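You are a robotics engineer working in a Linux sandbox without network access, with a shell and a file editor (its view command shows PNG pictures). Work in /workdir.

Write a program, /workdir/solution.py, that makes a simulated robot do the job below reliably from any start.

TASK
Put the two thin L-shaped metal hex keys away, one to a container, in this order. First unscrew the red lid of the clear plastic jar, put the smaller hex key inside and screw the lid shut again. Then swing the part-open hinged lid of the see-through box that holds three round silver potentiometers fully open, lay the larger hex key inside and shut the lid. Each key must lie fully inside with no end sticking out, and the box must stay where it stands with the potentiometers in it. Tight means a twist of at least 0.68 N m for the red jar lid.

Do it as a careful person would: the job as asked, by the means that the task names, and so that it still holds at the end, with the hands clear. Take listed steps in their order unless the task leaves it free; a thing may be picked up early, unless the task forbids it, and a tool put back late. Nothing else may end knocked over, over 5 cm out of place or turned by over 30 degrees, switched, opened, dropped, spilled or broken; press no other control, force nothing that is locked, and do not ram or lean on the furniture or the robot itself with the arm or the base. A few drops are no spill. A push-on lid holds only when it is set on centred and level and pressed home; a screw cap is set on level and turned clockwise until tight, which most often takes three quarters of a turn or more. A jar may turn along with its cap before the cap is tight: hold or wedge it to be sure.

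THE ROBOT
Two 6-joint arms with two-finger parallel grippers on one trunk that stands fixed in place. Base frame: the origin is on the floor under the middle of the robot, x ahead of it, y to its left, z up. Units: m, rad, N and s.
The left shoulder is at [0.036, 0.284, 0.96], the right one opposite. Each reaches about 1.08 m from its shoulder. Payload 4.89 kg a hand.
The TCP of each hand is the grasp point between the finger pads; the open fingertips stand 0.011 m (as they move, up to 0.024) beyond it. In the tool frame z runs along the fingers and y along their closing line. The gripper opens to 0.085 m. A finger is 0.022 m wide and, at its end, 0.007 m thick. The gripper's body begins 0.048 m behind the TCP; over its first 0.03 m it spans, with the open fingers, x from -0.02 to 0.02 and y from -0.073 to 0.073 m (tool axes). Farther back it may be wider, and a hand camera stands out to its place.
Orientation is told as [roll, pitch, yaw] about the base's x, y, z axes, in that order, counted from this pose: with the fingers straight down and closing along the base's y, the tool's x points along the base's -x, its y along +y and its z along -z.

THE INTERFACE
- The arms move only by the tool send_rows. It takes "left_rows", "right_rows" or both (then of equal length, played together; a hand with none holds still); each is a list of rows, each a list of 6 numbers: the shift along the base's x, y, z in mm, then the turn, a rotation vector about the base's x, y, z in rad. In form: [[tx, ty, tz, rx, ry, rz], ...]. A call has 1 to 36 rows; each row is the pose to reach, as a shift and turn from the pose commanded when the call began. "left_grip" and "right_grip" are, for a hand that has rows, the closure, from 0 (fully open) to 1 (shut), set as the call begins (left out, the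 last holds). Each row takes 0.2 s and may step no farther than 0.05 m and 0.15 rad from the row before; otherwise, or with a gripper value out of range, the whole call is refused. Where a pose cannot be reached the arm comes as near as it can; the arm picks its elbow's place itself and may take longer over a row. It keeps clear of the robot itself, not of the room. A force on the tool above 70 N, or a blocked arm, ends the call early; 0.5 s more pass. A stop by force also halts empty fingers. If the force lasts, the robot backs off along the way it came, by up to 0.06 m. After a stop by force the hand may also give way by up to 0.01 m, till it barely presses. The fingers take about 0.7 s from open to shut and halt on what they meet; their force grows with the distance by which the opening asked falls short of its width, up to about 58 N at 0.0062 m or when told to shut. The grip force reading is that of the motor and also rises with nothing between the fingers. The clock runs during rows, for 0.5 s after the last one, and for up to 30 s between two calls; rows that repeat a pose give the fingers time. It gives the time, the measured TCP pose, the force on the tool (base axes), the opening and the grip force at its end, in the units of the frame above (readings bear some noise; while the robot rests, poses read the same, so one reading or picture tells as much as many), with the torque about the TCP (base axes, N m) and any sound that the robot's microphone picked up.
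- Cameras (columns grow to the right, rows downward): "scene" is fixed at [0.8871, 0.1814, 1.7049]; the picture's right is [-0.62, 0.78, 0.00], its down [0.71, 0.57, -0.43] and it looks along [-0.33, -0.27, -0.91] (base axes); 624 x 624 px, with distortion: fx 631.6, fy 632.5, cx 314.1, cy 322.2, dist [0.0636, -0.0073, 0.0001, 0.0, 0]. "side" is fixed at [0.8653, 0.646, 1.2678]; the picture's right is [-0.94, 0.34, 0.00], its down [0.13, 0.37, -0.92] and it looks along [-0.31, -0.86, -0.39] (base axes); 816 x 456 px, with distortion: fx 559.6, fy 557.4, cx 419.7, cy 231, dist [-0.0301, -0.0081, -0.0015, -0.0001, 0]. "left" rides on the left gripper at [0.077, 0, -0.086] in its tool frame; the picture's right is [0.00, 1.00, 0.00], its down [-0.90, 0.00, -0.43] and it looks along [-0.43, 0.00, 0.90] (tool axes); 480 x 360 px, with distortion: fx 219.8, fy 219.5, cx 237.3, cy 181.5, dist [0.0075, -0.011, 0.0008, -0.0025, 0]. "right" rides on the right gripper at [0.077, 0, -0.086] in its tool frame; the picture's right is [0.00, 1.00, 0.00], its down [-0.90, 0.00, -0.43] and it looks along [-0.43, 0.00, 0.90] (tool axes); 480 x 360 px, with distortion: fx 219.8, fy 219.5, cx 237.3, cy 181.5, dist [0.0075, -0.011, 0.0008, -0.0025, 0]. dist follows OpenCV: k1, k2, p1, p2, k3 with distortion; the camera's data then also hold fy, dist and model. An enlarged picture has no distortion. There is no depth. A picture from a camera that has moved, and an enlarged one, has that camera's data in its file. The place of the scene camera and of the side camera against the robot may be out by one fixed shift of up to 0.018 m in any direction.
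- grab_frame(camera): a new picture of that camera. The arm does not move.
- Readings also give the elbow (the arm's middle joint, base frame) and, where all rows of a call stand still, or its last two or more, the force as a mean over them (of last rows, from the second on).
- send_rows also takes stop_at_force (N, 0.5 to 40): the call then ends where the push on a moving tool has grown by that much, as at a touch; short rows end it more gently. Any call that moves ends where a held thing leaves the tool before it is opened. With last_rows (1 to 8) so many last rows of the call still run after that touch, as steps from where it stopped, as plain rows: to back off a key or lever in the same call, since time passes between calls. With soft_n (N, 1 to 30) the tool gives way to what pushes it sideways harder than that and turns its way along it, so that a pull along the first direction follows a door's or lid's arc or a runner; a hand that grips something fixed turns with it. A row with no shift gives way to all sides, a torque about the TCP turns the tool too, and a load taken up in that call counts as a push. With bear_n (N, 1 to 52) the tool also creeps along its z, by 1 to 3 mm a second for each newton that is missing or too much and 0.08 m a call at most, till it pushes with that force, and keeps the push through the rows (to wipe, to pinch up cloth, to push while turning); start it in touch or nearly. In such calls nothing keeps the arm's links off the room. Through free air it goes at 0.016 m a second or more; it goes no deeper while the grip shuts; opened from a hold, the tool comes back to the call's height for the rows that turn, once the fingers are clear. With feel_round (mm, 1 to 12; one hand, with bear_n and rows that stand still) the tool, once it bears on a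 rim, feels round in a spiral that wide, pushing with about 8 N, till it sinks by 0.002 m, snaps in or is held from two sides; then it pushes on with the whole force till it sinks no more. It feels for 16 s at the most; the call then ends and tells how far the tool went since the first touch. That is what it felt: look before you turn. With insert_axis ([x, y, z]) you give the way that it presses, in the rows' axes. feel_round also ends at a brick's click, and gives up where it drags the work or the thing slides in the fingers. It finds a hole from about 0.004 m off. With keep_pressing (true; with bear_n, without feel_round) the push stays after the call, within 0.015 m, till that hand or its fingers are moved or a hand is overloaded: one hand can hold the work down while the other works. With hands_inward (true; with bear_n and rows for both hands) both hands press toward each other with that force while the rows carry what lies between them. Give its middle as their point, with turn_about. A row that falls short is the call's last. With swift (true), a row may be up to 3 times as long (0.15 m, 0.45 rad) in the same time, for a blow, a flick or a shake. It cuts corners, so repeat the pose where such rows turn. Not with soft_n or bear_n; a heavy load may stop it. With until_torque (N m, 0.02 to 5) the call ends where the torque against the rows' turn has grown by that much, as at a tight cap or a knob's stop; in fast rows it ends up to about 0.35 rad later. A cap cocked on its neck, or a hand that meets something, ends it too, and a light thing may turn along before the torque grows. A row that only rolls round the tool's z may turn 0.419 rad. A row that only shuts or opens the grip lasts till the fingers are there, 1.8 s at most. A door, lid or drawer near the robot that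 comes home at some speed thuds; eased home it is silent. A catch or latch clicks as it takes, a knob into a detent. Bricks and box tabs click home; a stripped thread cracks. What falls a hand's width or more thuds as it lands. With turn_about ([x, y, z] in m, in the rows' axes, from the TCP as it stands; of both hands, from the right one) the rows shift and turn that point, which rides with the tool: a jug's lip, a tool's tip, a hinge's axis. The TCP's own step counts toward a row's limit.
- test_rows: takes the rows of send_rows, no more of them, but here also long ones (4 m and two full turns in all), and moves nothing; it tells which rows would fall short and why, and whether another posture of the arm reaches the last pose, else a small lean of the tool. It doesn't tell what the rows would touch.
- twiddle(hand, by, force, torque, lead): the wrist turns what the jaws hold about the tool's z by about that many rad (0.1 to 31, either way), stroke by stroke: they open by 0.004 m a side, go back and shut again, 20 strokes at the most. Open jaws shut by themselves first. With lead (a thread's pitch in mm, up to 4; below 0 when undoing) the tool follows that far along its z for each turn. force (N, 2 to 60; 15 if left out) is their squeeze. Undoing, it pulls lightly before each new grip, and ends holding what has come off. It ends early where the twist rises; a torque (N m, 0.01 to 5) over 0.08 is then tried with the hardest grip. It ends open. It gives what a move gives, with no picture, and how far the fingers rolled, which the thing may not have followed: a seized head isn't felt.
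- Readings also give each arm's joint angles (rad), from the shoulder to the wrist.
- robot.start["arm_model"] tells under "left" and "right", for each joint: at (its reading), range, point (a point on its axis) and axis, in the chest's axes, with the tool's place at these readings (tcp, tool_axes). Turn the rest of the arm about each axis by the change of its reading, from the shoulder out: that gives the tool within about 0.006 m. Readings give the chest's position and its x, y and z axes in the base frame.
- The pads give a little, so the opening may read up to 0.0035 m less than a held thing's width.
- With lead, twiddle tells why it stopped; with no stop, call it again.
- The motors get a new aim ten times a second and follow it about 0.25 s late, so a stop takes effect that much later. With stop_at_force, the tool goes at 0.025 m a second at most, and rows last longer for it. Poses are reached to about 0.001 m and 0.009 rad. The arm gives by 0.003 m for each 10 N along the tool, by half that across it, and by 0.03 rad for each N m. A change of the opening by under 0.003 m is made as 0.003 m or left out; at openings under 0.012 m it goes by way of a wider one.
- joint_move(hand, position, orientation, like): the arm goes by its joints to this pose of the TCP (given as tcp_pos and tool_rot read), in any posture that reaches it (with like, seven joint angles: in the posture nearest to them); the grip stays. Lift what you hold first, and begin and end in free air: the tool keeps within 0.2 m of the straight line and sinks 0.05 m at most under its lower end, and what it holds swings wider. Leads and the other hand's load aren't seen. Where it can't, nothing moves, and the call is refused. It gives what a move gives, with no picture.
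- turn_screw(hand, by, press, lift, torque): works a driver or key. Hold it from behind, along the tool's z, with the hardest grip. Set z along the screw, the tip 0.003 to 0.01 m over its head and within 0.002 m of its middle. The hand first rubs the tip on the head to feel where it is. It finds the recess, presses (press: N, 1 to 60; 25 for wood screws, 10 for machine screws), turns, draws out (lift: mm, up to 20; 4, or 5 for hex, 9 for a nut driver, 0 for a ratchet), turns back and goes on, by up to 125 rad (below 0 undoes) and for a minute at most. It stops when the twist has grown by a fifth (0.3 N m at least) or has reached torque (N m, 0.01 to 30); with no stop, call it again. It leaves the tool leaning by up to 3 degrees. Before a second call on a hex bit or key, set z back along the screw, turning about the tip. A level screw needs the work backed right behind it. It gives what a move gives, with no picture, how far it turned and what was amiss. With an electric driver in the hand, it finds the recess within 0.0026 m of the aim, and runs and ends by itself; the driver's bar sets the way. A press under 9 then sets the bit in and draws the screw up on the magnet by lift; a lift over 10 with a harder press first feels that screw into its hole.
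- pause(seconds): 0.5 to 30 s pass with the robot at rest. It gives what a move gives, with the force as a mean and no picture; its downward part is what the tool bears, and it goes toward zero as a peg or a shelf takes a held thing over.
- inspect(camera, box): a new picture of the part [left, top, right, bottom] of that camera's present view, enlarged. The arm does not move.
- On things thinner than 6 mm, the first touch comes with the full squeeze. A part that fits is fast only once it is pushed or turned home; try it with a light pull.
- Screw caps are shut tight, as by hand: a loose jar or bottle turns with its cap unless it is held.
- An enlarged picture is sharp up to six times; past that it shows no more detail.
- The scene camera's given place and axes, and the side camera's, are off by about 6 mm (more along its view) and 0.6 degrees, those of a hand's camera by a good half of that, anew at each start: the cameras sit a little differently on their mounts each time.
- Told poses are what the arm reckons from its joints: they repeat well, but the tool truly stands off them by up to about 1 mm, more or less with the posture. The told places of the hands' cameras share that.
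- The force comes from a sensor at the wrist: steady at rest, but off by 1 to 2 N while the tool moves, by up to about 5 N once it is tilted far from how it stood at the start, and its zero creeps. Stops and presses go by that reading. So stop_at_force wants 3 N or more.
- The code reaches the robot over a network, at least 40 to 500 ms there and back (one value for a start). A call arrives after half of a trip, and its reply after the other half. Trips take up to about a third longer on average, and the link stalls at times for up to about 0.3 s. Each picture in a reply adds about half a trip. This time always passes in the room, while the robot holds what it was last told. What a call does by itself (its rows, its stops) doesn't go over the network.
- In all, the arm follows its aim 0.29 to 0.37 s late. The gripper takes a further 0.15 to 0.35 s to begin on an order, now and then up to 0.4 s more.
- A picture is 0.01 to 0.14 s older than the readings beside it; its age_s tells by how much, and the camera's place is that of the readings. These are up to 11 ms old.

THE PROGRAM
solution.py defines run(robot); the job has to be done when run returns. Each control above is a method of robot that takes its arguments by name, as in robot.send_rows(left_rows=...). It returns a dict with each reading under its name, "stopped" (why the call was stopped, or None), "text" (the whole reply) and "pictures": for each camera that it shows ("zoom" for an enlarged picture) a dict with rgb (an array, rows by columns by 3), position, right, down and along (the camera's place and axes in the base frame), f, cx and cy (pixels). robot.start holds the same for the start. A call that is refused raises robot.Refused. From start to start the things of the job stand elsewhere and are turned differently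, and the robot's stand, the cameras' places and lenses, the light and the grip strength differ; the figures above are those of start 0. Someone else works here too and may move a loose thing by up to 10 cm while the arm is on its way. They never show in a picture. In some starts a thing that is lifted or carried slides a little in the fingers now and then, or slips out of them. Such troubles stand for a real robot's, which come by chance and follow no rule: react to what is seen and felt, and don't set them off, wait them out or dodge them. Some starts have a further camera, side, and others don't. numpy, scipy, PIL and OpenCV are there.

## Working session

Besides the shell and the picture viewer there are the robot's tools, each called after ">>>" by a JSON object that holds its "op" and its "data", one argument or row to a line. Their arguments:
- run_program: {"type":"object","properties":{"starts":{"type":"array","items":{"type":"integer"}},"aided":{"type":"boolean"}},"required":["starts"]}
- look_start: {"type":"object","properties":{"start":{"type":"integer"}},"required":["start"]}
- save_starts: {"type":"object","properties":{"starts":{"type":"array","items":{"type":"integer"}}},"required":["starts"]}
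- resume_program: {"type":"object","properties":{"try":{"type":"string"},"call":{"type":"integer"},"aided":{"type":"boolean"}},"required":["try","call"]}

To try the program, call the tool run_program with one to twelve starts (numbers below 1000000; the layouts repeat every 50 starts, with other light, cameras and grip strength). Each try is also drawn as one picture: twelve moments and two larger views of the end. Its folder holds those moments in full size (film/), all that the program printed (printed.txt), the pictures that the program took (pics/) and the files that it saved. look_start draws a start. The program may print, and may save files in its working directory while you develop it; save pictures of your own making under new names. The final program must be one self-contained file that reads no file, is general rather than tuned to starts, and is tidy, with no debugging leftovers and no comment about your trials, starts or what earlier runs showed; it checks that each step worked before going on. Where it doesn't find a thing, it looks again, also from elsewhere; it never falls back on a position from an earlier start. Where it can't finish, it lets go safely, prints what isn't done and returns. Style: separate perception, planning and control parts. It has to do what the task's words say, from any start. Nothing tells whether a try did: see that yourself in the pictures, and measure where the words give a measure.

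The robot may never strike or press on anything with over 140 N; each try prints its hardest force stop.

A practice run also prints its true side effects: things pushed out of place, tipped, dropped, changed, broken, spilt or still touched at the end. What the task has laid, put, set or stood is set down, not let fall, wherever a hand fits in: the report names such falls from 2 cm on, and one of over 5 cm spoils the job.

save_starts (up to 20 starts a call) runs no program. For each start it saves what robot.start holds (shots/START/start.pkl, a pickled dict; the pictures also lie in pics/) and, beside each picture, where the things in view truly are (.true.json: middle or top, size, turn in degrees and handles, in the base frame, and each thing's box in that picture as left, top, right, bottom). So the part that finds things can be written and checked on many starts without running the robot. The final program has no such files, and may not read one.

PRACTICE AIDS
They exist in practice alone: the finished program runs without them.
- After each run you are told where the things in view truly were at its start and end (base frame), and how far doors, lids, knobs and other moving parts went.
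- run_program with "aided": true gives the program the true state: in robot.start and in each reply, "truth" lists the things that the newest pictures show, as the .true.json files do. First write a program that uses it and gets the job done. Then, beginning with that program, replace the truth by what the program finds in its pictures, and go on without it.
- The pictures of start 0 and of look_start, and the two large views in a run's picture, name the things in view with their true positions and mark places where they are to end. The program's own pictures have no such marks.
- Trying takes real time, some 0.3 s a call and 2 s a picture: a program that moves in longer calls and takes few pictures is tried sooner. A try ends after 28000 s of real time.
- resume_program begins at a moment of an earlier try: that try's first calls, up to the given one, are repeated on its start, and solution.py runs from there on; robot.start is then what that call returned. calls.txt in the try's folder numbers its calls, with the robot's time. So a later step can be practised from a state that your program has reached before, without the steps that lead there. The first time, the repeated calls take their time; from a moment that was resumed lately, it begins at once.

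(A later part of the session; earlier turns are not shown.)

```bash
cd /workdir && cat src/50_lookout.py src/60_job.py
```

```text
# ======================================================================================
# Looking: perception and control together
# ======================================================================================

def survey(rig):
    """Shows the bench to the hands' cameras from high up, corrects all cameras by it, and gives the ground."""
    for arm in rig.arms.values():
        arm.set_opening(0.02)
        arm.follow(thinned(sweep(arm, park_pose(arm)), 0.04))
    scene, views = rig.picture('scene'), []
    for arm in rig.arms.values():
        for pose in survey_poses(arm):
            arm.follow(thinned(sweep(arm, pose), 0.04))
            views.append(rig.picture(arm.side))
        arm.follow(thinned(sweep(arm, park_pose(arm)), 0.04))
    corrections, height = calibrate(views, scene, guess_bench_height(*views[:2]))
    rig.corrections.update(corrections)
    return Ground([views[first:first + 2] for first in (0, 3, 5, 8)], height)


class Snapshot(NamedTuple):
    """A close view of a place, and how the hand stood for it."""
    view: View
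    target: np.ndarray
    reach: float
    pose: Pose
    opening: float


class Lookout:
    """Finds the things of the job and keeps the layout up to date."""
    TILE_REACH, TILE_PITCH = 0.17, 0.22

    # Where the hand stands for a view, from the target and in its own axes.
    CLOSE, FAR = (-0.06, 0.0, -0.125), (-0.06, 0.0, -0.24)
    SLANTED = (-0.07, 0.09, -0.11), (0.02, 0.0, -0.11), (-0.07, -0.09, -0.11)

    def __init__(self, rig, mover, layout):
        self.rig, self.mover, self.layout = rig, mover, layout
        ground = layout.ground
        row = lift(np.column_stack([np.zeros(4), self.TILE_PITCH * (np.arange(4) - 1.7)]), ground.height)
        self.tiles = row + np.outer(0.13 - ground.inset(row), heading(0.0))
        self.arm, self.latest, self.while_empty = None, None, {}

    def _scene_views(self):
        self.mover.park()
        return [(tile, self.rig.close_up('scene', tile, self.TILE_REACH)) for tile in self.tiles]

    def _hand_views(self):
        arms = (self._face(tile, self.FAR) for tile in self.tiles)
        return [(tile, self.rig.close_up(arm.side, tile, self.TILE_REACH)) for tile, arm in zip(self.tiles, arms) if arm]

    def _spots(self, sight, views):
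        """The likeliest places of a thing, by wide views."""
        found = [spot for middle, view in views
                 for spot in sight.spot(view, Sheet.around(middle, self.TILE_REACH, 0.001), self.layout)]
        places = [place for _, place in sorted(found, key=lambda spot: -spot[0])]
        return [place for count, place in enumerate(places)
                if all(apart(place, other) > 0.015 for other in places[:count])][:3]

    def _face(self, target, offset, swing=0.0):
        """Takes a hand to where its camera has a good view of the target; tells which arm, or None."""
        relief, options = self.mover.relief(), []
        for arm in self.mover.free_arms:
            cost, pose = plan_vantage(arm, relief, target, offset, swing)
            options.append((cost + 3 * apart(target, arm.chain.base) + 0.4 * self.mover.parked(arm), arm, pose))
        cost, arm, pose = min(options, key=lambda option: option[0])
        if np.isinf(cost):
            return None
        self.mover.go(arm, pose)
        return arm

    def glance(self, arm, sight, place):
        """What the hand's camera shows at a place from where the hand is."""
        place = lift(place, self.layout.ground.height)
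        target = place + sight.height * UP
        view = self.rig.close_up(arm.side, target, sight.reach)
        self.arm, self.latest = arm, Snapshot(view, target, sight.reach, arm.pose, arm.opening)
        return sight.measure(view, place, self.layout)

    def _look_at(self, sight, places, swing=0.0):
        for place in places:
            arm = self._face(lift(place, self.layout.ground.height + sight.height), self.CLOSE, swing)
            found = arm and self.glance(arm, sight, place)
            if found:
                return found
        return None

    def _look_near(self, sight, last):
        """Looks where the thing last was, and then round about that place."""
        def places():
            yield last
            if self.arm:
                yield from self._spots(sight, [(last, self.rig.close_up(self.arm.side, last, self.TILE_REACH))])[:2]

        return self._look_at(sight, places())

    def _look_askew(self, size, last):
        """Looks from three sides for a key that stands on edge, leans or hangs on something near that place."""
        layout, foot = self.layout, lift(last, self.layout.ground.height)
        height = 0.025 + (JAR_HEIGHT if apart(foot, layout.jar) < 2 * JAR_RADIUS else BOX_HEIGHT)
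        change = self.change(size) if size in self.while_empty else None
        arms = (self._face(foot + height / 2 * UP, offset) for offset in self.SLANTED)
        views = [self.rig.close_up(arm.side, foot + height / 2 * UP, 0.09) for arm in arms if arm]
        key = find_key_askew(views, change, size, foot, height) if len(views) > 1 else None
        print('askew', size.name, foot.round(4).tolist(), round(height, 3), key and key.middle.round(3))  #dev
        return None if key is None or layout.encloses(key.line()) else key

    def _look_all_over(self, sight):
        """Searches the bench with the fixed camera, and then with the hands'."""
        for views, swing in ((self._scene_views, 1.2), (self._hand_views, -1.2)):
            found = self._look_at(sight, self._spots(sight, views()), swing)
            if found:
                return found
        raise Missing(f'the {sight.name} is not to be seen')

    def _find(self, sight, last):
        return (last is not None and self._look_near(sight, last)) or self._look_all_over(sight)

    def jar(self, guess=None):
        layout = self.layout
        centre, covered = self._find(JAR, guess if layout.jar is None else layout.jar)
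        layout.jar = lift(centre, layout.ground.height)
        layout.lid = centre if covered else None if layout.jar_covered else layout.lid

    def loose_lid(self):
        self.layout.lid = self._find(LOOSE_LID, self.layout.lid).centre

    def box(self, guess=None):
        layout = self.layout
        layout.box = self._find(BOX, layout.box.pose.p if layout.box else guess)

    def key_is_near_its_place(self, size):
        keys = self.layout.keys
        found = size in keys and (self._look_near(KeySight(size), keys[size].middle)
                                  or self._look_askew(size, keys[size].middle))
        if found:
            keys[size] = found
        return bool(found)

    def key(self, size):
        if not self.key_is_near_its_place(size):
            self.layout.keys[size] = self._look_all_over(KeySight(size))
        return self.layout.keys[size]

    def key_is_anywhere(self, size):
        try:
            return bool(self.key(size))
        except Missing:
            return False

    def everything(self):
        overview = self._scene_views()

        def guess(sight):
            return next(iter(self._spots(sight, overview)), None)

        jar, box = guess(JAR), guess(BOX)
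        for place, radius in ((jar, 0.06), (box, 0.08)):
            if place is not None:
                self.layout.ground.strike(place, radius)
        self.jar(jar)
        self.box(box)
        for size in (LARGE_KEY, SMALL_KEY):
            self.layout.keys[size] = self._find(KeySight(size), guess(KeySight(size)))

    def seems_moved(self, arm, top):
        """A quick look at the lid or the jar's ring, through the hand's camera or else through the fixed one."""
        verdicts = (still_there(self.rig.close_up(camera, top, JAR.reach), top) for camera in (arm.side, 'scene'))
        return next((not there for there in verdicts if there is not None), False)

    def mind_the_jar(self, arm):
        """Makes sure, before a hand goes low, that nobody has put the jar into its way."""
        before = self.layout.jar
        if self.seems_moved(arm, self.layout.jar_top):
            print('jar seems moved')  #dev
            self.jar()
            if apart(before, self.layout.jar) > 0.004:
                raise Trouble('the jar has been moved')

    def change(self, size):
        """Takes the snapshot of the key's empty container once more, and tells what has changed."""
        before = self.while_empty[size]
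        arm = self.rig.arms[before.view.camera]
        self.mover.go(arm, before.pose)
        arm.set_opening(before.opening)
        return Change(before.view, self.rig.close_up(arm.side, before.target, before.reach), before.target)
# ======================================================================================
# The job
# ======================================================================================

class Job:
    """The steps of the job. Each has a check that looks at how things stand, and is taken until that check passes."""
    TRIES, SEARCHES = 12, 3

    def __init__(self, rig, ground):
        self.layout = Layout(ground)
        self.mover = Mover(rig, self.layout)
        self.look = Lookout(rig, self.mover, self.layout)
        self.twist, self.flap_pushes, self.flap_pressed = 0.0, 0, False

    # ---- Laying things down ----

    def leave_load(self, arm, floor):
        """Notes that what the hand carried lies below it now, on a floor of that height."""
        key, arm.load = arm.load.key, None
        if key:
            place, axes = arm.pose.times(key.pose)
            level = Pose(lift(place, floor + key.size.thick / 2), about_z(bearing(axes[:, 0])))
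            self.layout.keys[key.size] = key._replace(pose=level)
        else:
            self.layout.lid = lift(arm.pose.p, floor + LID_HEIGHT)

    def lay_down(self, arm, pose, floor):
        self.mover.go(arm, pose.shifted(0.015 * UP))
        set_down(arm, pose)
        self.leave_load(arm, floor)
        arm.nudge(0.035 * UP, step=0.01)

    def lay_aside(self, arm, taker):
        """Lays the load on a free spot where the taker can get at it."""
        layout, relief, key = self.layout, self.mover.relief(), arm.load.key
        pose = plan_handover(arm, key, taker, relief) if key else plan_lid_rest(arm, relief, layout.jar)
        self.lay_down(arm, pose, layout.ground.height)

    # ---- The jar ----

    def hold_jar(self):
        layout, mover = self.layout, self.mover
        hold = plan_hold(mover.arms, mover.relief('jar'), layout.jar)
        holder = hold.holder
        mover.flip(holder, hold.ready(layout.jar))
        holder.set_opening(FULL_OPENING)
        self.look.mind_the_jar(holder)
        mover.go(holder, hold.holding(layout.jar).backed(RUN_UP))
        seen = self.look.glance(holder, JAR, layout.jar)
        print('holder sees', seen and (1000 * (seen.centre - layout.jar)).round(1))  #dev
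        if seen is None or apart(seen.centre, layout.jar) > 0.008:
            raise Trouble('the jar is not where it was')
        aside = heading(hold.way + math.pi / 2)
        layout.jar = layout.jar + aside * dot(seen.centre - layout.jar, aside)
        holder.move(hold.holding(layout.jar).backed(RUN_UP))
        if holder.move(hold.holding(layout.jar), 0.005, stop_at_force=5.0):
            raise Trouble('the hand met something on its way to the jar')
        grip_across(holder, 2 * JAR_RADIUS, 'jar')
        self.look.jar()
        return hold

    def reach_for_lid(self, arm, grip):
        """Brings the open fingers down about the lid, after a last look at it."""
        arm.set_opening(FULL_OPENING)
        self.mover.go(arm, grip.shifted(0.035 * UP))
        if self.look.seems_moved(arm, self.layout.lid):
            raise Trouble('the jar lid is not where it was')
        come_down(arm, grip)

    def jar_is_open(self):
        self.look.jar()
        return not self.layout.jar_covered

    def open_jar(self):
        hold = self.hold_jar()
        self.reach_for_lid(hold.turner, hold.turning(self.layout.lid, 0.0))
        unscrew(hold.turner)
        self.layout.lid = None
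        lift_off(hold.turner, LID_LOAD)
        self.lay_aside(hold.turner, hold.turner)
        self.mover.unflip(hold.holder)

    def jar_is_shut(self):
        self.look.jar()
        return self.layout.jar_covered and self.twist > TIGHTEN_TO

    def shut_jar(self):
        layout, mover = self.layout, self.mover
        if layout.jar_covered:
            self.open_jar()
        hold = self.hold_jar()
        turner, seat = hold.turner, hold.turning(layout.jar + (SHUT_JAR_HEIGHT + 0.003) * UP, 1.0)
        self.look.loose_lid()
        cost, grip = plan_lid_grip(turner, mover.relief('lid'), layout.lid, bearing(-seat.R[:, 0]))
        if np.isinf(cost):
            raise Trouble('the hand finds no room at the jar lid')
        self.reach_for_lid(turner, grip)
        grip_across(turner, 2 * LID_RADIUS, 'jar lid')
        layout.lid = None
        lift_off(turner, LID_LOAD)
        mover.go(turner, seat.shifted(0.024 * UP))
        seat_lid(turner, seat.p[2])
        turner.load, layout.lid = None, seat.p
        screw_on(turner, seat)
        self.twist = tighten(turner)
        turner.set_opening(FULL_OPENING)
        turner.nudge(0.04 * UP, step=0.01)
        mover.unflip(hold.holder)

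    # ---- The keys ----

    def takers(self, place):
        """The arms that reach down from straight above a place, the nearest first."""
        arms = sorted(self.mover.arms, key=lambda arm: apart(arm.chain.base, place))
        return [arm for arm in arms if arm.chain.solve(Pose(place + 0.13 * UP, hand_axes(0.0)))[0][2] > 0.45] or arms[:1]

    def last_look(self, grasp, key):
        """The grasp of a level key, set right by a look from just above it."""
        self.mover.go(grasp.arm, at_level(grasp.arm, grasp.pose, grasp.pose.p[2] + 2 * HOVER))
        seen = self.look.glance(grasp.arm, KeySight(key.size), key.middle)
        print('hover look', seen and (1000 * length(seen.line() - key.line()).max()).round(1), round(grasp.cost, 2))  #dev
        if not (seen and seen.is_like(key, 0.005)):
            seen = self.look.key(key.size)
        if not seen.is_like(key, 0.005):
            raise Trouble(f'the {key.size.name} has been moved')
        return grasp._replace(pose=grasp.pose.shifted(seen.middle - key.middle))

    def pick_up(self, key, takers):
        """Pinches the key, by a taker if that is not much harder; tells the arm."""
        layout, mover = self.layout, self.mover
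        floor = key.pose.p[2] - key.size.thick / 2 if key.is_level else layout.ground.height
        on_lid = ['lid'] if floor > layout.ground.height + LID_HEIGHT / 2 else []
        grasps = plan_grasps(mover.arms, mover.relief(key.size, *on_lid), key, floor)
        if not grasps:
            raise Trouble(f'no hand gets at the {key.size.name}')
        grasp = min(grasps, key=lambda grasp: grasp.cost + 1.5 * (grasp.arm not in takers))
        self.look.mind_the_jar(self.look.arm)
        grasp.arm.set_opening(grasp.opening)
        if key.is_level:
            grasp = self.last_look(grasp, key)
        mover.go(grasp.arm, grasp.pose.shifted(HOVER * UP))
        pinch(grasp, floor)
        del layout.keys[key.size]
        return grasp.arm

    def fetch_key(self, size, container):
        """Gets the key, level, into a hand that reaches the container, which has just been looked into; tells the arm."""
        takers, snapshot = self.takers(container), self.look.latest
        for _ in range(3):
            key = self.look.key(size)
            if key.is_level and snapshot:
                self.look.while_empty[size] = snapshot
            arm, snapshot = self.pick_up(key, takers), None
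            if key.is_level and arm in takers:
                return arm
            self.lay_aside(arm, takers[0])
        raise Trouble(f'the {size.name} does not come to lie within reach')

    def key_is_in(self, size, holds, level):
        """Has the key come to lie in a container, which holds it at about that level over the bench?"""
        if size not in self.look.while_empty or self.look.key_is_near_its_place(size):
            return False
        area = self.look.change(size).area(holds, self.layout.ground.height + level)
        print('changed', round(1e6 * area))  #dev
        if area > 8e-5:
            self.layout.keys.pop(size, None)
            return True
        was_let_in = size not in self.layout.keys
        return was_let_in and not self.look.key_is_anywhere(size)

    def small_key_is_stowed(self):
        return self.key_is_in(SMALL_KEY, self.layout.in_jar, JAR_FLOOR)

    def stow_small_key(self):
        """The key goes by way of the lid's top, where the fingers get a hold of it that is fit for the high way."""
        layout, mover = self.layout, self.mover
        self.look.loose_lid()
        self.look.jar()
        arm = self.fetch_key(SMALL_KEY, layout.jar)
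        lay, grasp = plan_regrip(arm, arm.load.key, mover.relief('lid'), layout.lid)
        self.lay_down(arm, lay, layout.lid[2])
        arm.set_opening(grasp.opening)
        self.look.mind_the_jar(arm)
        mover.go(arm, grasp.pose.backed(HOVER))
        take_by_the_end(grasp)
        del layout.keys[SMALL_KEY]
        poses = plan_into_jar(arm, mover.relief(), grasp.held, layout.jar)
        mover.go(arm, poses[0])
        if self.look.seems_moved(arm, layout.jar_top):
            raise Trouble('the jar has been moved')
        let_in(arm, poses)

    def large_key_is_stowed(self):
        return self.key_is_in(LARGE_KEY, self.layout.in_box, POT_HEIGHT)

    def stow_large_key(self):
        layout, mover = self.layout, self.mover
        self.look.box()
        arm = self.fetch_key(LARGE_KEY, layout.box.pose.p)
        poses = plan_into_box(arm, mover.relief(), arm.load.key, layout.box)
        mover.go(arm, poses[0])
        let_in(arm, poses)

    # ---- The box ----

    def push_flap(self, arm, poses):
        arm.set_opening(0.0)
        self.mover.go(arm, poses[0])
        if arm.follow(poses[1:]):
            raise Trouble('the hand met something at the lid of the box')

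    def box_is_open(self):
        self.look.box()
        print('flap', round(math.degrees(self.layout.box.angle), 1))  #dev
        return self.flap_pushes > 0 and self.layout.box.angle > FLAP_OPEN - radians(6)

    def open_box(self):
        layout, mover = self.layout, self.mover
        beyond = radians(1.5) * min(self.flap_pushes, 3)
        self.push_flap(*plan_flap_opening(mover.arms, mover.relief('flap'), layout.box, beyond))
        self.flap_pushes += 1
        layout.box = layout.box._replace(angle=FLAP_OPEN)

    def box_is_shut(self):
        self.look.box()
        print('flap', round(math.degrees(self.layout.box.angle), 1))  #dev
        return self.flap_pressed and self.layout.box.angle < radians(6)

    def shut_box(self):
        layout, mover = self.layout, self.mover
        arm, poses = plan_flap_closing(mover.arms, mover.relief('flap'), layout.box)
        self.push_flap(arm, poses)
        arm.touch_down(0.02, 5.0)
        print('pressed at', arm.pose.apply([PAD_HALF_WIDTH, 0, fingertip(0)])[2] - layout.ground.height)  #dev
        self.flap_pressed = True
        arm.nudge(0.04 * UP, step=0.01)
        layout.box = layout.box._replace(angle=0.0)

    # ---- Taking the steps ----

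    def free_hand(self, arm, on_the_spot):
        """Lays down what the hand carries, or notes where it was lost, and draws the hand back from the bench."""
        bench = self.layout.ground.height
        if arm.load:
            arm.rest()
            if arm.holds_load and not on_the_spot:
                return self.lay_aside(arm, arm)
            if arm.holds_load:
                arm.touch_down(arm.pose.p[2] - bench)
            self.leave_load(arm, bench)
        if arm.pose.p[2] < bench + 0.11:
            if arm.opening > 0.001:
                arm.set_opening(min(arm.opening + 0.012, FULL_OPENING))
            arm.move(arm.pose.backed(0.04), 0.01)

    def recover(self):
        """Brings both arms into a state from which any step can begin."""
        for on_the_spot in (False, False, True):
            try:
                for arm in self.mover.free_arms:
                    self.free_hand(arm, on_the_spot)
                for arm in self.mover.arms:
                    if arm.flipped:
                        self.mover.unflip(arm)
                return
            except Trouble as trouble:
                print(f'Trouble in freeing the hands: {trouble}.')

    def achieve(self, name, is_done, act):
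        searches = 0
        for tries_left in range(self.TRIES, -1, -1):
            try:
                if is_done():
                    print(f'Done: {name}.')
                    return True
                if tries_left:
                    act()
            except Trouble as trouble:
                print(f'Trouble with "{name}": {trouble}.')
                self.recover()
                searches += isinstance(trouble, Missing)
                if searches == self.SEARCHES:
                    break
        return False

    def run(self):
        steps = [('find the things', lambda: len(self.layout.keys) == 2, self.look.everything),
                 ('open the jar', self.jar_is_open, self.open_jar),
                 ('put the small key into the jar', self.small_key_is_stowed, self.stow_small_key),
                 ('screw the jar shut', self.jar_is_shut, self.shut_jar),
                 ('open the box', self.box_is_open, self.open_box),
                 ('lay the large key into the box', self.large_key_is_stowed, self.stow_large_key),
                 ('shut the box', self.box_is_shut, self.shut_box)]
        while steps and self.achieve(*steps[0]):
            steps.pop(0)
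        if steps:
            print('Not done:', ', '.join(name for name, _, _ in steps))
        self.achieve('draw the hands back', lambda: all(map(self.mover.parked, self.mover.arms)), self.mover.park)


def run(robot):
    rig = Rig(robot)
    try:
        ground = survey(rig)
    except Trouble as trouble:
        print(f'Nothing is done: {trouble}.')
        return
    Job(rig, ground).run()
```

```bash
cd /workdir && cat src/32_layout.py src/33_keyplans.py src/34_lidplans.py
```

```text
class Layout:
    """Where the things of the job stand, as last seen: the jar's foot, the top of its lid, the box and the keys."""

    def __init__(self, ground):
        self.ground = ground
        self.jar, self.lid, self.box, self.keys = None, None, None, {}

    @property
    def jar_covered(self):
        return self.lid is not None and self.lid[2] > self.ground.height + JAR_HEIGHT

    @property
    def jar_top(self):
        """The middle of the red edge that shows: the lid's, or else the ring's."""
        return self.lid if self.jar_covered else self.jar + RING_HEIGHT * UP

    def in_jar(self, points):
        return self.jar is not None and (apart(points, self.jar) < JAR_RADIUS) & (points[..., 2] < self.jar[2] + JAR_HEIGHT)

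    def in_box(self, points):
        return self.box is not None and (abs(self.box.pose.local(points)) < (*BOX_HALF, BOX_HEIGHT)).all(-1)

    def encloses(self, points):
        return np.all(self.in_jar(points) | self.in_box(points))

    def open_bench(self, points):
        """Which points lie on the bench, outside the containers and the clutter."""
        free = (self.ground.inset(points) > -0.005) & (self.ground.tops[self.ground.sheet.index(points)] == 0)
        return free & np.logical_not(self.in_jar(points) | self.in_box(points))

    def _jar_posts(self):
        wall = (JAR_RADIUS - NECK_RADIUS) / 2
        return post_rows(circle(self.jar + JAR_HEIGHT * UP, NECK_RADIUS + wall, 90), wall)

    def _box_posts(self, flap):
        pose, angle, pots = self.box
        corners = (BOX_HALF - BOX_WALL / 2) * np.array([(-1, -1), (1, -1), (1, 1), (-1, 1), (-1, -1)])
        posts = [post_rows(pose.apply(along_line(lift(corners, BOX_HEIGHT), 0.002)), BOX_WALL / 2),
                 post_rows(pose.apply(pots + POT_HEIGHT * UP), POT_RADIUS),
                 post_rows(pose.apply(pots + SHAFT_HEIGHT * UP), SHAFT_RADIUS)]
        for radius in np.arange(0, FLAP_LENGTH + FLAP_TAB, 0.003) if flap else ():
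            half = np.array([0, BOX_HALF[1] if radius < FLAP_LENGTH + 0.002 else TAB_HALF, 0])
            middle = flap_point(angle, radius) + 0.002 * UP
            posts.append(post_rows(pose.apply(along_line([middle - half, middle + half], 0.003)), 0.002))
        return np.vstack(posts)

    def posts(self, without=()):
        """Posts for all known things but those named: 'jar', 'lid', 'flap' or a key's size."""
        posts = [np.zeros((0, 4))]
        if self.jar is not None and 'jar' not in without:
            posts.append(self._jar_posts())
        if self.lid is not None and ('jar' if self.jar_covered else 'lid') not in without:
            posts.append(post_rows(self.lid, LID_RADIUS))
        if self.box is not None:
            posts.append(self._box_posts('flap' not in without))
        posts += [post_rows(key.line() + size.thick / 2 * UP, size.thick / 2)
                  for size, key in self.keys.items() if size not in without]
        return np.vstack(posts)

    def relief(self, without=(), arms=()):
        return Relief(self.ground, np.vstack([self.posts(without)] + [arm_posts(arm) for arm in arms]))


def free_spots(relief, near, clearance):
    """Places on the bare bench with that much room about them: those with more room and near by come first."""
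    ground = relief.ground
    spots = ground.sheet.points(ground.height)
    free = ground.bare & (ground.inset(spots) > 0) & (relief.room(spots[..., None, :], MARGINS[0]) > 0)
    room = ndimage.distance_transform_edt(free)[::3, ::3] * ground.sheet.cell
    spots, room = spots[::3, ::3][room > clearance], room[room > clearance]
    return spots[np.argsort(apart(spots, near) - 3 * np.minimum(room, clearance + 0.035))]
# ======================================================================================
# Planning: taking a key and letting it go
# ======================================================================================

class Grasp(NamedTuple):
    """The hand's pose at a key that lies still, and that key in the tool frame once it is pinched."""
    cost: float
    arm: object
    pose: Pose
    opening: float
    held: Key


def margin_cost(margin):
    return np.where(margin > 0, 0.005 / np.maximum(margin, MARGINS[0]), np.inf)


def misses_fingers(points, thick, opening):
    """Do these points of a key, in the tool frame, keep clear of the places where the fingertips come down?"""
    beside, across, beyond = np.abs(points).T
    return ((beside > PAD_HALF_WIDTH + thick / 2 + 0.0035)
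            | (abs(across - (opening + PAD_THICKNESS) / 2) > (PAD_THICKNESS + thick) / 2 + 0.0015)
            | (beyond > fingertip(opening) + thick / 2 + 0.002)).all()


def grips(key, floor, opening):
    """(cost, pose, key in the tool frame) of each way to pinch one arm of a key, as deep as the floor allows.

    The hand may lean along that arm, and it may stand askew, as the key turns into line when the fingers shut.
    """
    thick, line, middle = key.size.thick, key.line(), key.middle
    limbs = (0.0, key.size.long), (key.side * KEY_BEND, key.size.short)
    leans, skews = np.radians([0, 8, -8, 16, -16, 24, -24, 32, -32]), np.radians([0, 12, -12, 24, -24])
    for (angle, reach), lean, skew, flip in itertools.product(limbs, leans, skews, (0, math.pi)):
        way = key.pose.R @ heading(angle)
        axes = hand_axes(bearing(way) + skew + flip, lean, bearing(way) + skew)
        lowest = axes @ [-PAD_HALF_WIDTH * np.sign(axes[2, 0].round(3)), 0, fingertip(thick)]
        for station in np.arange(0.01, reach - 0.002, 0.004):
            contact = key.pose.p + station * way
            pose = Pose(lift(contact, max(floor, contact[2] - 0.006)) - lowest, axes)
            in_line = Pose(contact + about_z(skew) @ (key.pose.p - contact), about_z(skew) @ key.pose.R)
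            held = key._replace(pose=pose.inverse().times(in_line))
            if misses_fingers(pose.local(line), thick, opening) and misses_fingers(held.line(), thick, thick + 0.007):
                overhang = max(0.0, station + PAD_HALF_WIDTH / 2 - reach)
                yield ((lean != 0) + 2 * abs(lean) + 4 * abs(skew) + 40 * apart(contact, middle) + 150 * overhang
                       + abs(way[2]), pose, held)


def plan_grasps(arms, relief, key, floor):
    """The grasps of a key that are free and within reach; those cost more that would pinch something else as well."""
    grasps = []
    for opening, extra in ((0.02, 0.0), (0.013, 0.6)):
        costs, poses, helds = zip(*grips(key, floor, opening))
        poses, skin = stack(poses), hand_points(opening)
        pinches_more = relief.room(poses.apply(hand_points(key.size.thick)), MARGINS[0]) < 0
        for arm in arms:
            margin = np.minimum(*(margin_of(arm, relief, poses.shifted(rise * UP), skin) for rise in (0.0, HOVER)))
            total = costs + margin_cost(margin) + extra + 3 * pinches_more + 2 * apart(poses.p, arm.chain.base)
            grasps += [Grasp(total[index], arm, poses.pick(index), opening, helds[index])
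                       for index in np.flatnonzero(margin)]
    return grasps


def plan_handover(arm, held, taker, relief):
    """The pose in which the arm lays the held key on a free spot, turned so that the taker can get at it."""
    skin, now = hand_points(0.02), arm.pose.times(held.pose)
    spins = np.radians(sorted(range(-180, 180, 20), key=abs))
    lay = stack([Pose(about_z(spin) @ (arm.pose.p - now.p), about_z(spin) @ arm.pose.R) for spin in spins])
    lay = lay.shifted(-lay.apply(np.vstack([skin, held.line()]))[0, :, 2].min() * UP)
    ways = spins + bearing(now.R[:, 0])
    take = Pose(0.02 * heading(ways) + fingertip(0) * UP, np.array([hand_axes(way) for way in ways]))
    for spot in free_spots(relief, now.p, 0.055):
        angles = taker.chain.solve(take.shifted(spot + 0.08 * UP))[0]
        handy = (angles[:, 2] > 0.45) & (abs(angles[:, 5]) < 2.4)
        for hand, poses in ((arm, lay), (arm, lay.shifted(2 * HOVER * UP)), (taker, take)):
            if handy.any():
                handy &= margin_of(hand, relief, poses.shifted(spot), skin) == MARGINS[-1]
        if handy.any():
            return lay.pick(handy.argmax()).shifted(spot)
    raise Trouble(f'no free place to lay the {held.size.name} down')


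def plan_regrip(arm, held, relief, lid):
    """(pose, grasp): the pose that lays the key on the lid with its long arm sticking out, and a deep grasp of that end.

    Fingers that stand on the bench get hold of a key by their very tips; beside the lid they can reach past it.
    """
    size, opening, options = held.size, 0.016, []
    for way, lean, flip in itertools.product(np.radians(np.arange(-180, 180, 15)), np.radians([40, 32]), (0, math.pi)):
        key = Pose(lid + 0.015 * heading(way) + size.thick / 2 * UP, about_z(way))
        axes = hand_axes(way + flip, lean, way + math.pi)
        end, edge = key.apply([size.long, 0, 0]), lid + LID_RADIUS * heading(way)
        outward, fingers = axes[:, 0] * np.sign(dot(axes[:, 0], heading(way))), axes[:, 2]
        pose = Pose(end - 0.007 * outward, axes).backed(fingertip(size.thick) + 0.0015 - dot(edge - end, fingers))
        lay = key.times(held.pose.inverse())
        poses = stack([lay, lay.shifted(HOVER * UP), pose, pose.backed(HOVER), pose.shifted(HOVER * UP)])
        cost = (margin_cost(margin_of(arm, relief, poses, hand_points(opening)).min()) - 3 * lean
                + 0.2 * (length(turn_vector(lay.R @ arm.pose.R.T)) + length(turn_vector(axes @ lay.R.T)))
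                + 4 * math.exp(-relief.ground.inset(end) / 0.04))
        options.append((lay, Grasp(cost, arm, pose, opening, held._replace(pose=pose.inverse().times(key)))))
    lay, grasp = min(options, key=lambda option: option[1].cost)
    if np.isinf(grasp.cost):
        raise Trouble(f'the {arm.side} hand finds no room at the jar lid')
    return lay, grasp


def release_opening(size):
    return size.thick + 0.006


def plan_into_jar(arm, relief, held, foot):
    """Poses that bring the held key over the jar, through its neck, and on until the knuckles near the rim."""
    options = []
    for yaw in np.radians(np.arange(-180, 180, 15)):
        axes = hand_axes(yaw)
        points = held.line() @ axes.T
        middle, radius = cv2.minEnclosingCircle(np.float32(1000 * points[:, :2]))
        middle, radius = lift(middle, 0.0) / 1000, radius / 1000 + held.size.thick / 2
        swerve = middle * min(1.0, (JAR_RADIUS - 0.006 - radius) / (length(middle) + 1e-6))
        over = foot - middle + (JAR_HEIGHT + 0.016 - min(points[:, 2].min(), -fingertip(0))) * UP
        through = foot - middle + (RING_HEIGHT - 0.008 + fingertip(0)) * UP
        deep = foot - middle + swerve + (JAR_HEIGHT - 0.042 + fingertip(0)) * UP
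        poses = [Pose(place, axes) for place in (over, through, deep)]
        hand = hand_points(arm.opening)
        margin = margin_of(arm, relief, stack(poses), hand[hand[:, 2] < -0.06]).min()
        options.append((margin_cost(margin) + 0.3 * length(turn_vector(axes @ arm.pose.R.T)), poses))
    cost, poses = min(options, key=lambda option: option[0])
    if np.isinf(cost):
        raise Trouble(f'the {arm.side} hand does not get into the jar')
    return poses


def plan_into_box(arm, relief, held, box):
    """Poses that bring the held key over the box, and as low between its walls and knobs as the fingers fit."""
    key_points, hand = held.line(), hand_points(release_opening(held.size))
    fingers, thick = hand[hand[:, 2] > -0.035], held.size.thick
    options = list(itertools.product(np.radians(np.arange(-180, 180, 10)), np.radians([0, 12, -12, 24, -24])))
    axes = np.array([hand_axes(yaw, lean) for yaw, lean in options])
    shifts = Sheet(-0.6 * BOX_HALF, 0.6 * BOX_HALF, 0.002).points(0.0).reshape(-1, 3)
    poses = Pose((box.pose.apply(shifts)[:, None] - axes @ held.middle).reshape(-1, 3), np.tile(axes, (len(shifts), 1, 1)))
    cost = np.tile(0.6 * abs(np.array(options)[:, 1]), len(shifts))
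    clear = np.max([margin * (relief.room(lift(poses.apply(key_points), box.pose.p[2] + SHAFT_HEIGHT + margin), margin) > 0.002)
                    for margin in thick / 2 + np.array([0.002, 0.0035, 0.005])], 0)
    inside = (abs(box.pose.local(poses.apply(key_points))[..., :2]) < BOX_HALF).all((1, 2)) & (clear > 0)
    poses, cost = poses.pick(inside), (cost - 300 * clear)[inside]
    floor = box.pose.p[2] + BOX_WALL + thick
    rise = np.max([-relief.room(poses.apply(fingers), 0.002), -relief.room(poses.apply(key_points), thick),
                   floor - poses.apply(key_points)[..., 2].min(-1)], 0)
    poses, cost = poses.shifted(rise[:, None] * UP), cost + 100 * rise
    for index in np.argsort(cost)[:1000]:
        deep = poses.pick(index)
        over = deep.shifted((box.pose.p[2] + BOX_HEIGHT + 0.009 - deep.apply(np.vstack([key_points, fingers]))[:, 2].min()) * UP)
        if margin_of(arm, relief, stack([over, deep]), hand[hand[:, 2] <= -0.035]).all():
            return [over, deep]
    raise Trouble(f'the {arm.side} hand does not get into the box')
# ======================================================================================
# Planning: the jar's lid and the box's flap
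# ======================================================================================

RUN_UP, STROKE, THREAD_PITCH = 0.07, radians(96), 0.003


class Hold(NamedTuple):
    """One hand holds the jar from the side, pointing along a way, while the other turns the lid from above."""
    holder: object
    turner: object
    way: float
    lean: float

    def holding(self, foot):
        """The holder's pose, as low on the jar as its wrist allows."""
        axes = hand_axes(self.way + math.pi, self.lean, self.way)
        return Pose(foot + (0.008 - (hand_points(FULL_OPENING) @ axes[2]).min()) * UP, axes).backed(0.004)

    def ready(self, foot):
        """Where the holder changes its posture, in free air."""
        return self.holding(foot).backed(0.18).shifted(0.17 * UP)

    def turning(self, top, share):
        """The turner's pose at the lid's top, at a share from 0 to 1 of a stroke that undoes it."""
        return Pose(top, hand_axes(self.way + (share - 0.5) * STROKE))


def plan_hold(arms, relief, foot):
    skin, options = hand_points(FULL_OPENING), []
    for (holder, turner), swing, lean in itertools.product(itertools.permutations(arms),
                                                           np.radians(np.arange(-40, 61, 10)), np.radians([75, 80])):
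        hold = Hold(holder, turner, bearing(foot - holder.chain.base) + swing, lean)
        run_up = stack([hold.holding(foot).backed(way) for way in np.linspace(0, RUN_UP, 6)] + [hold.ready(foot)])
        strokes = stack([hold.turning(foot + (SHUT_JAR_HEIGHT + rise) * UP, share)
                         for rise in (0.0, 0.04) for share in np.linspace(0, 1, 9)])
        margins = margin_of(holder, relief, run_up, skin, flipped=True), margin_of(turner, relief, strokes, skin)
        options.append((sum(margin_cost(margin.min()) for margin in margins) + abs(swing - 0.15) + 4 * lean, hold))
    cost, hold = min(options, key=lambda option: option[0])
    if np.isinf(cost):
        raise Trouble('the hands find no room at the jar')
    return hold


def plan_lid_grip(arm, relief, top, yaw):
    """(cost, pose) of the open hand about a lid with that top, turned as near to a yaw as may be."""
    swings, skin = np.radians(np.arange(-180, 180, 15)), hand_points(FULL_OPENING)
    poses = stack([Pose(top, hand_axes(yaw + swing)) for swing in swings])
    margin = np.minimum(*(margin_of(arm, relief, poses.shifted(rise * UP), skin) for rise in (0.0, 0.05)))
    cost = margin_cost(margin) + 0.4 * abs(swings)
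    return cost.min(), poses.pick(cost.argmin())


def plan_lid_rest(arm, relief, foot):
    """The pose in which the hand lays the lid on a free spot near the jar."""
    for spot in free_spots(relief, foot - 0.05 * heading(0.0), 0.055)[:400]:
        if arm.chain.solve(Pose(spot + 0.16 * UP, hand_axes(0.0)))[0][2] > 0.6:
            cost, pose = plan_lid_grip(arm, relief, spot + LID_HEIGHT * UP, bearing(-arm.pose.R[:, 0]))
            if cost < 1.0:
                return pose
    raise Trouble('no free place for the jar lid')


def flap_push(arms, relief, box, leans, corner_side, corner_path):
    """(arm, poses) that lead a corner of the shut fingertips along a path in the box's frame; it depends on the lean."""
    corner, skin = np.array([corner_side * PAD_HALF_WIDTH, 0, fingertip(0)]), hand_points(0.0)
    for lean, arm in itertools.product(np.radians(leans), sorted(arms, key=lambda arm: apart(arm.chain.base, box.pose.p))):
        axes = box.pose.R @ hand_axes(0.0, lean)
        poses = [Pose(place - axes @ corner, axes) for place in box.pose.apply(corner_path(lean))]
        if margin_of(arm, relief, stack(poses), skin).all():
            return arm, poses
    raise Trouble('no hand reaches the lid of the box')


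def plan_flap_opening(arms, relief, box, beyond):
    """The fingertips come in under the flap, push it back to its stop (or that far beyond) and draw away."""
    first, last = max(box.angle - radians(15), radians(25)), FLAP_OPEN - radians(1.5) + beyond
    arc = [flap_point(angle, 0.052) for angle in np.linspace(first, last, 2 + math.ceil((last - first) / 0.1))]
    entry = np.linspace(arc[0] + (-0.04, 0, 0.013), arc[0], 5)
    exit_ = np.linspace(arc[-1], arc[-1] + (-0.035, 0, 0.03), 5)
    return flap_push(arms, relief, box, (50, 42, 34, 58), -1, lambda lean: np.vstack([entry, arc, exit_]))


def plan_flap_closing(arms, relief, box):
    """The fingertips come down behind the flap and draw it forward, without sliding on it, until it is nearly shut."""
    def corner_path(lean):
        reach, overlap, fingers = FLAP_LENGTH + FLAP_TAB, 0.012, hand_axes(0.0, lean)[:, 2]
        arc = [flap_point(angle, reach) + overlap * fingers if angle > math.pi / 2 - lean else
               flap_point(angle, reach - overlap) for angle in np.arange(box.angle + radians(10), radians(8), -0.09)]
        return np.vstack([np.linspace(arc[0] + 0.035 * UP, arc[0], 5), arc])

    return flap_push(arms, relief, box, (12, 18, 24, 30, 36, 42), 1, corner_path)
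```

```bash
cd /workdir && cat src/40_control.py src/41_mover.py src/42_skills.py
```

```text
# ======================================================================================
# Control
# ======================================================================================

class Arm:
    """One arm with its gripper."""
    ROWS_A_CALL = 24

    def __init__(self, rig, side):
        self.rig, self.side = rig, side
        self.chain = Chain(rig.readings['arm_model'][side], np.array(rig.readings['chest position']))
        self.flipped = False
        self.load = None

    def _reading(self, name):
        return np.array(self.rig.readings[f'{self.side}_{name}'], float)

    @property
    def pose(self):
        return Pose(self._reading('tcp_pos'),
                    Rotation.from_euler('xyz', self._reading('tool_rot')).as_matrix() @ TOOL_DOWN)

    @property
    def opening(self):
        return float(np.clip(self._reading('width'), 0, FULL_OPENING))

    @property
    def force(self):
        return self._reading('force')

    @property
    def torque(self):
        return self._reading('ft_torque')

    @property
    def holds_load(self):
        return abs(self.opening - self.load.width) < min(0.005, 0.6 * self.load.width)

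    def _send(self, rows, **options):
        return self.rig.call('send_rows', **{f'{self.side}_rows': np.array(rows, float).tolist()}, **options)['stopped']

    def follow(self, poses, **options):
        """Runs through the poses and comes to rest; tells why it was stopped, or None."""
        origin, poses = self.pose, list(poses) + [poses[-1]]
        for first in range(0, len(poses), self.ROWS_A_CALL):
            batch = poses[first:first + self.ROWS_A_CALL]
            stopped = self._send([[*1000 * (pose.p - origin.p), *turn_vector(pose.R @ origin.R.T)] for pose in batch],
                                 **options)
            if stopped:
                return stopped
            origin = batch[-1]
        return None

    def move(self, goal, step=0.02, **options):
        return self.follow(between(self.pose, goal, step), **options)

    def nudge(self, shift=(0, 0, 0), spin=0.0, step=0.002, spin_step=0.12, **options):
        """Shifts, and turns about the vertical, from the pose last commanded; for moves in contact."""
        count = max(1, math.ceil(max(length(shift) / step, abs(spin) / spin_step)))
        shares = np.minimum(np.arange(1, count + 2) / count, 1)
        return self._send(np.outer(shares, [*1000 * np.array(shift), 0, 0, spin]), **options)

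    def touch_down(self, depth, force=4.0):
        """Sinks slowly, by that depth at the most; tells whether it met something."""
        return self.nudge(-depth * UP, stop_at_force=force) is not None

    def feel_round(self, width):
        """Bears down lightly and circles, up to that far, until what the hand holds sinks in."""
        self._send(np.zeros((3, 6)), bear_n=8.0, feel_round=1000 * width)

    def rest(self):
        """Stands still for a moment, which gives the force as a mean."""
        self._send(np.zeros((3, 6)))

    def set_opening(self, opening):
        self._send(np.zeros((1, 6)), **{f'{self.side}_grip': 1 - opening / FULL_OPENING})
        return self.opening

    def change_posture(self, pose, flipped):
        """Goes by the joints to a pose in free air, with the wrist flipped or not."""
        like = self.chain.readings(self.chain.solve(pose, flipped)[0])
        self.rig.call('joint_move', hand=self.side, position=pose.p.tolist(), like=like.tolist(),
                      orientation=Rotation.from_matrix(pose.R @ TOOL_DOWN).as_euler('xyz').tolist())
        self.flipped = flipped


class Rig:
    """The robot: its two arms, its cameras and its latest readings."""

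    def __init__(self, robot):
        self.robot, self.readings = robot, dict(robot.start)
        self.arms = {side: Arm(self, side) for side in ('left', 'right')}
        self.corrections = {camera: Pose(np.zeros(3), np.eye(3)) for camera in robot.start['pictures']}
        self.first_views = {camera: self._view(camera, picture) for camera, picture in robot.start['pictures'].items()}
        self._mounts = {side: arm.pose.inverse().times(self.first_views[side].told) for side, arm in self.arms.items()}

    def call(self, name, **arguments):
        try:
            reply = getattr(self.robot, name)(**arguments)
        except self.robot.Refused as refusal:
            raise Trouble(f'{name} was refused: {refusal}') from refusal
        self.readings.update(reply)
        return reply

    def _view(self, camera, picture):
        if camera not in self.arms:
            return View(camera, picture, self.corrections[camera],
                        [part for arm in self.arms.values() for part in arm_silhouette(arm)])
        arm = self.arms[camera]
        return View(camera, {**picture, 'position': arm.pose.apply(CAMERA_IN_TOOL)}, self.corrections[camera],
                    [arm.pose.apply(part) for part in hand_silhouette(arm.opening)])

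    def picture(self, camera):
        return self._view(camera, self.call('grab_frame', camera=camera)['pictures'][camera])

    def close_up(self, camera, target, reach):
        """An enlarged picture of what lies within reach of the target."""
        lens = self.first_views[camera]
        told = self.arms[camera].pose.times(self._mounts[camera]) if camera in self.arms else lens.told
        local = told.times(self.corrections[camera]).local(target)
        half = np.clip(reach * lens.focal[0] / local[2], lens.size.min() / 12, lens.size.min() / 2 - 1)
        middle = np.clip(lens.pixels(local), half, lens.size - half)
        box = [int(edge) for edge in (*middle - half, *middle + half)]
        return self._view(camera, self.call('inspect', camera=camera, box=box)['pictures']['zoom'])

class Mover:
    """Takes the hands about on free ways, one at a time: the other is parked, unless it holds the jar."""

    def __init__(self, rig, layout):
        self.arms, self.layout = list(rig.arms.values()), layout

    def relief(self, *without, arm=None):
        return self.layout.relief(without, [other for other in self.arms if other.flipped and other is not arm])

    @property
    def free_arms(self):
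        return [arm for arm in self.arms if not arm.flipped]

    def parked(self, arm):
        return length(arm.pose.p - park_pose(arm).p) < 0.01

    def _travel(self, arm, goal):
        if length(arm.pose.p - goal.p) < 0.002 and length(turn_vector(arm.pose.R @ goal.R.T)) < 0.015:
            return
        plan = plan_carry if arm.load else plan_route
        stopped = arm.follow(plan(arm, self.relief(arm=arm), goal))
        if stopped or length(arm.pose.p - goal.p) > 0.005:
            raise Trouble(f'the {arm.side} hand did not get to {goal.p.round(3)}: {stopped}')

    def park(self, but=None):
        for arm in self.free_arms:
            if arm is not but and not self.parked(arm):
                self._travel(arm, park_pose(arm))

    def go(self, arm, goal):
        self.park(but=arm)
        self._travel(arm, goal)

    def _change_posture(self, arm, change, pose):
        """Makes a change of posture at the pose or, if the joints find no way there, farther from the bench."""
        self.park()
        for back in (0.0, 0.09, 0.18):
            try:
                return change(Pose(lift(pose.backed(back).p, pose.p[2]), pose.R))
            except Trouble:
                continue
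        raise Trouble(f'the {arm.side} wrist does not turn over')

    def flip(self, arm, ready):
        """Turns the arm's wrist over, to reach in from the side."""
        self._change_posture(arm, lambda pose: arm.change_posture(pose, True), ready)

    def unflip(self, arm):
        """Lets go of the jar, draws back and parks."""
        def leave_by(pose):
            arm.move(pose, 0.035)
            arm.change_posture(park_pose(arm), False)

        self.park()
        if apart(arm.pose.p, self.layout.jar) < RUN_UP - 0.005:
            arm.set_opening(FULL_OPENING)
            arm.move(arm.pose.backed(RUN_UP), 0.012)
        back, level = arm.pose.backed(0.12 if arm.pose.p[2] < self.layout.ground.height + 0.1 else 0.0), 0.25
        self._change_posture(arm, leave_by, Pose(lift(back.p, self.layout.ground.height + level), back.R))
# ======================================================================================
# Control: work in contact
# ======================================================================================

TIGHTEN_TO = 1.0


def grip_across(arm, width, name):
    if abs(arm.set_opening(0.0) - width) > 0.005:
        arm.set_opening(FULL_OPENING)
        raise Trouble(f'the {arm.side} hand did not get hold of the {name}')


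def lift_off(arm, load):
    """Lifts what the fingers have gripped, and makes sure that it has come along."""
    arm.load = load
    arm.nudge(HOVER * UP, step=0.006)
    if not arm.holds_load:
        raise Trouble(f'the {load.name} is not in the {arm.side} hand')


def come_down(arm, pose):
    """Takes the open fingers straight down about a thing."""
    if arm.move(pose, 0.006, stop_at_force=5.0):
        raise Trouble(f'the {arm.side} hand met something on its way down')


def unscrew(arm):
    """Turns the lid stroke by stroke until a light pull takes it off; the hand begins open, about the lid."""
    rise = THREAD_PITCH * STROKE / math.tau * UP
    for stroke_count in range(1, 10):
        grip_across(arm, 2 * LID_RADIUS, 'jar lid')
        if arm.nudge(rise, STROKE):
            raise Trouble('the jar lid does not turn')
        if stroke_count >= 4:
            level = arm.pose
            if not arm.nudge(0.014 * UP, stop_at_force=6.0):
                return
            arm.move(level, 0.002)
        arm.set_opening(FULL_OPENING)
        arm.nudge(spin=-STROKE, spin_step=0.3)
    raise Trouble('the jar lid does not come off')


def seat_lid(arm, seated):
    """Sets the lid on the neck from just above the rim; where it catches on the rim, it feels round for the way in."""
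    arm.touch_down(arm.pose.p[2] - seated + 0.006)
    if arm.pose.p[2] > seated + 0.006:
        arm.feel_round(0.005)
    if abs(arm.pose.p[2] - seated) > 0.006:
        raise Trouble('the lid does not sit on the jar')


def screw_on(arm, start):
    """Turns the seated lid down, stroke by stroke from the start pose, until it binds."""
    sink = -THREAD_PITCH * STROKE / math.tau * UP
    for count in range(9):
        arm.set_opening(FULL_OPENING)
        arm.follow(between(arm.pose, start.shifted(min(count, 3) * sink), 0.003, 0.14))
        grip_across(arm, 2 * LID_RADIUS, 'jar lid')
        if arm.nudge(sink, -STROKE, spin_step=0.1, until_torque=0.5):
            print('bound in stroke', count)  #dev
            if count == 0:
                raise Trouble('the jar lid sits askew')
            return
    raise Trouble('the jar lid does not get tight')


def tighten(arm):
    """Goes on in small turns until the wrist, at rest, reads a twist well above the one asked; tells that twist."""
    arm.set_opening(FULL_OPENING)
    arm.rest()
    zero, twist = arm.torque[2], 0.0
    grip_across(arm, 2 * LID_RADIUS, 'jar lid')
    for _ in range(15):
        arm.nudge(spin=-0.035)
        twist = arm.torque[2] - zero
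        if twist > TIGHTEN_TO:
            return twist
    raise Trouble(f'the jar lid takes a twist of only {twist:.2f} N m')


def set_down(arm, pose):
    """Lowers the load at the pose until it is borne, and lets go."""
    if arm.move(pose.shifted(0.007 * UP), 0.008) or not arm.touch_down(0.016) or not arm.holds_load:
        raise Trouble(f'the {arm.load.name} was not set down')
    arm.set_opening(0.02 if arm.load.key else FULL_OPENING)


def take_key(grasp):
    key = grasp.held
    if not -0.001 < grasp.arm.set_opening(0.0) - key.size.thick < 0.0018:
        grasp.arm.set_opening(grasp.opening)
        raise Trouble(f'the {grasp.arm.side} hand did not get hold of the {key.size.name}')
    lift_off(grasp.arm, Load(key.size.name, key.size.thick, key.line(), key))


def pinch(grasp, floor):
    """Sets the fingertips down either side of a key, and takes it; where they are to stand on a floor, they feel for it."""
    on_floor = grasp.pose.apply(hand_points(grasp.opening))[:, 2].min() < floor + 0.002
    come_down(grasp.arm, grasp.pose.shifted(0.007 * UP))
    if grasp.arm.touch_down(0.014 if on_floor else 0.007):
        grasp.arm.nudge(0.0005 * UP)
    take_key(grasp)


def take_by_the_end(grasp):
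    """Slides the fingers about the end of a key that sticks out into the air, and takes it."""
    grasp.arm.move(grasp.pose, 0.004, stop_at_force=4.0)
    take_key(grasp)


def let_in(arm, poses):
    """Takes the key down along the poses, lets it go at the last, or at a touch just before, and comes back."""
    size = arm.load.key.size
    for pose in poses[1:]:
        if arm.move(pose, 0.004, stop_at_force=4.0):
            arm.nudge(0.003 * UP)
            break
    arrived = arm.holds_load and arm.pose.p[2] < poses[-1].p[2] + 0.007
    if arrived:
        arm.set_opening(release_opening(size))
        arm.load = None
    arm.move(poses[0].shifted(0.01 * UP), 0.01)
    if not arrived:
        raise Trouble(f'the {size.name} did not go in as planned')
```

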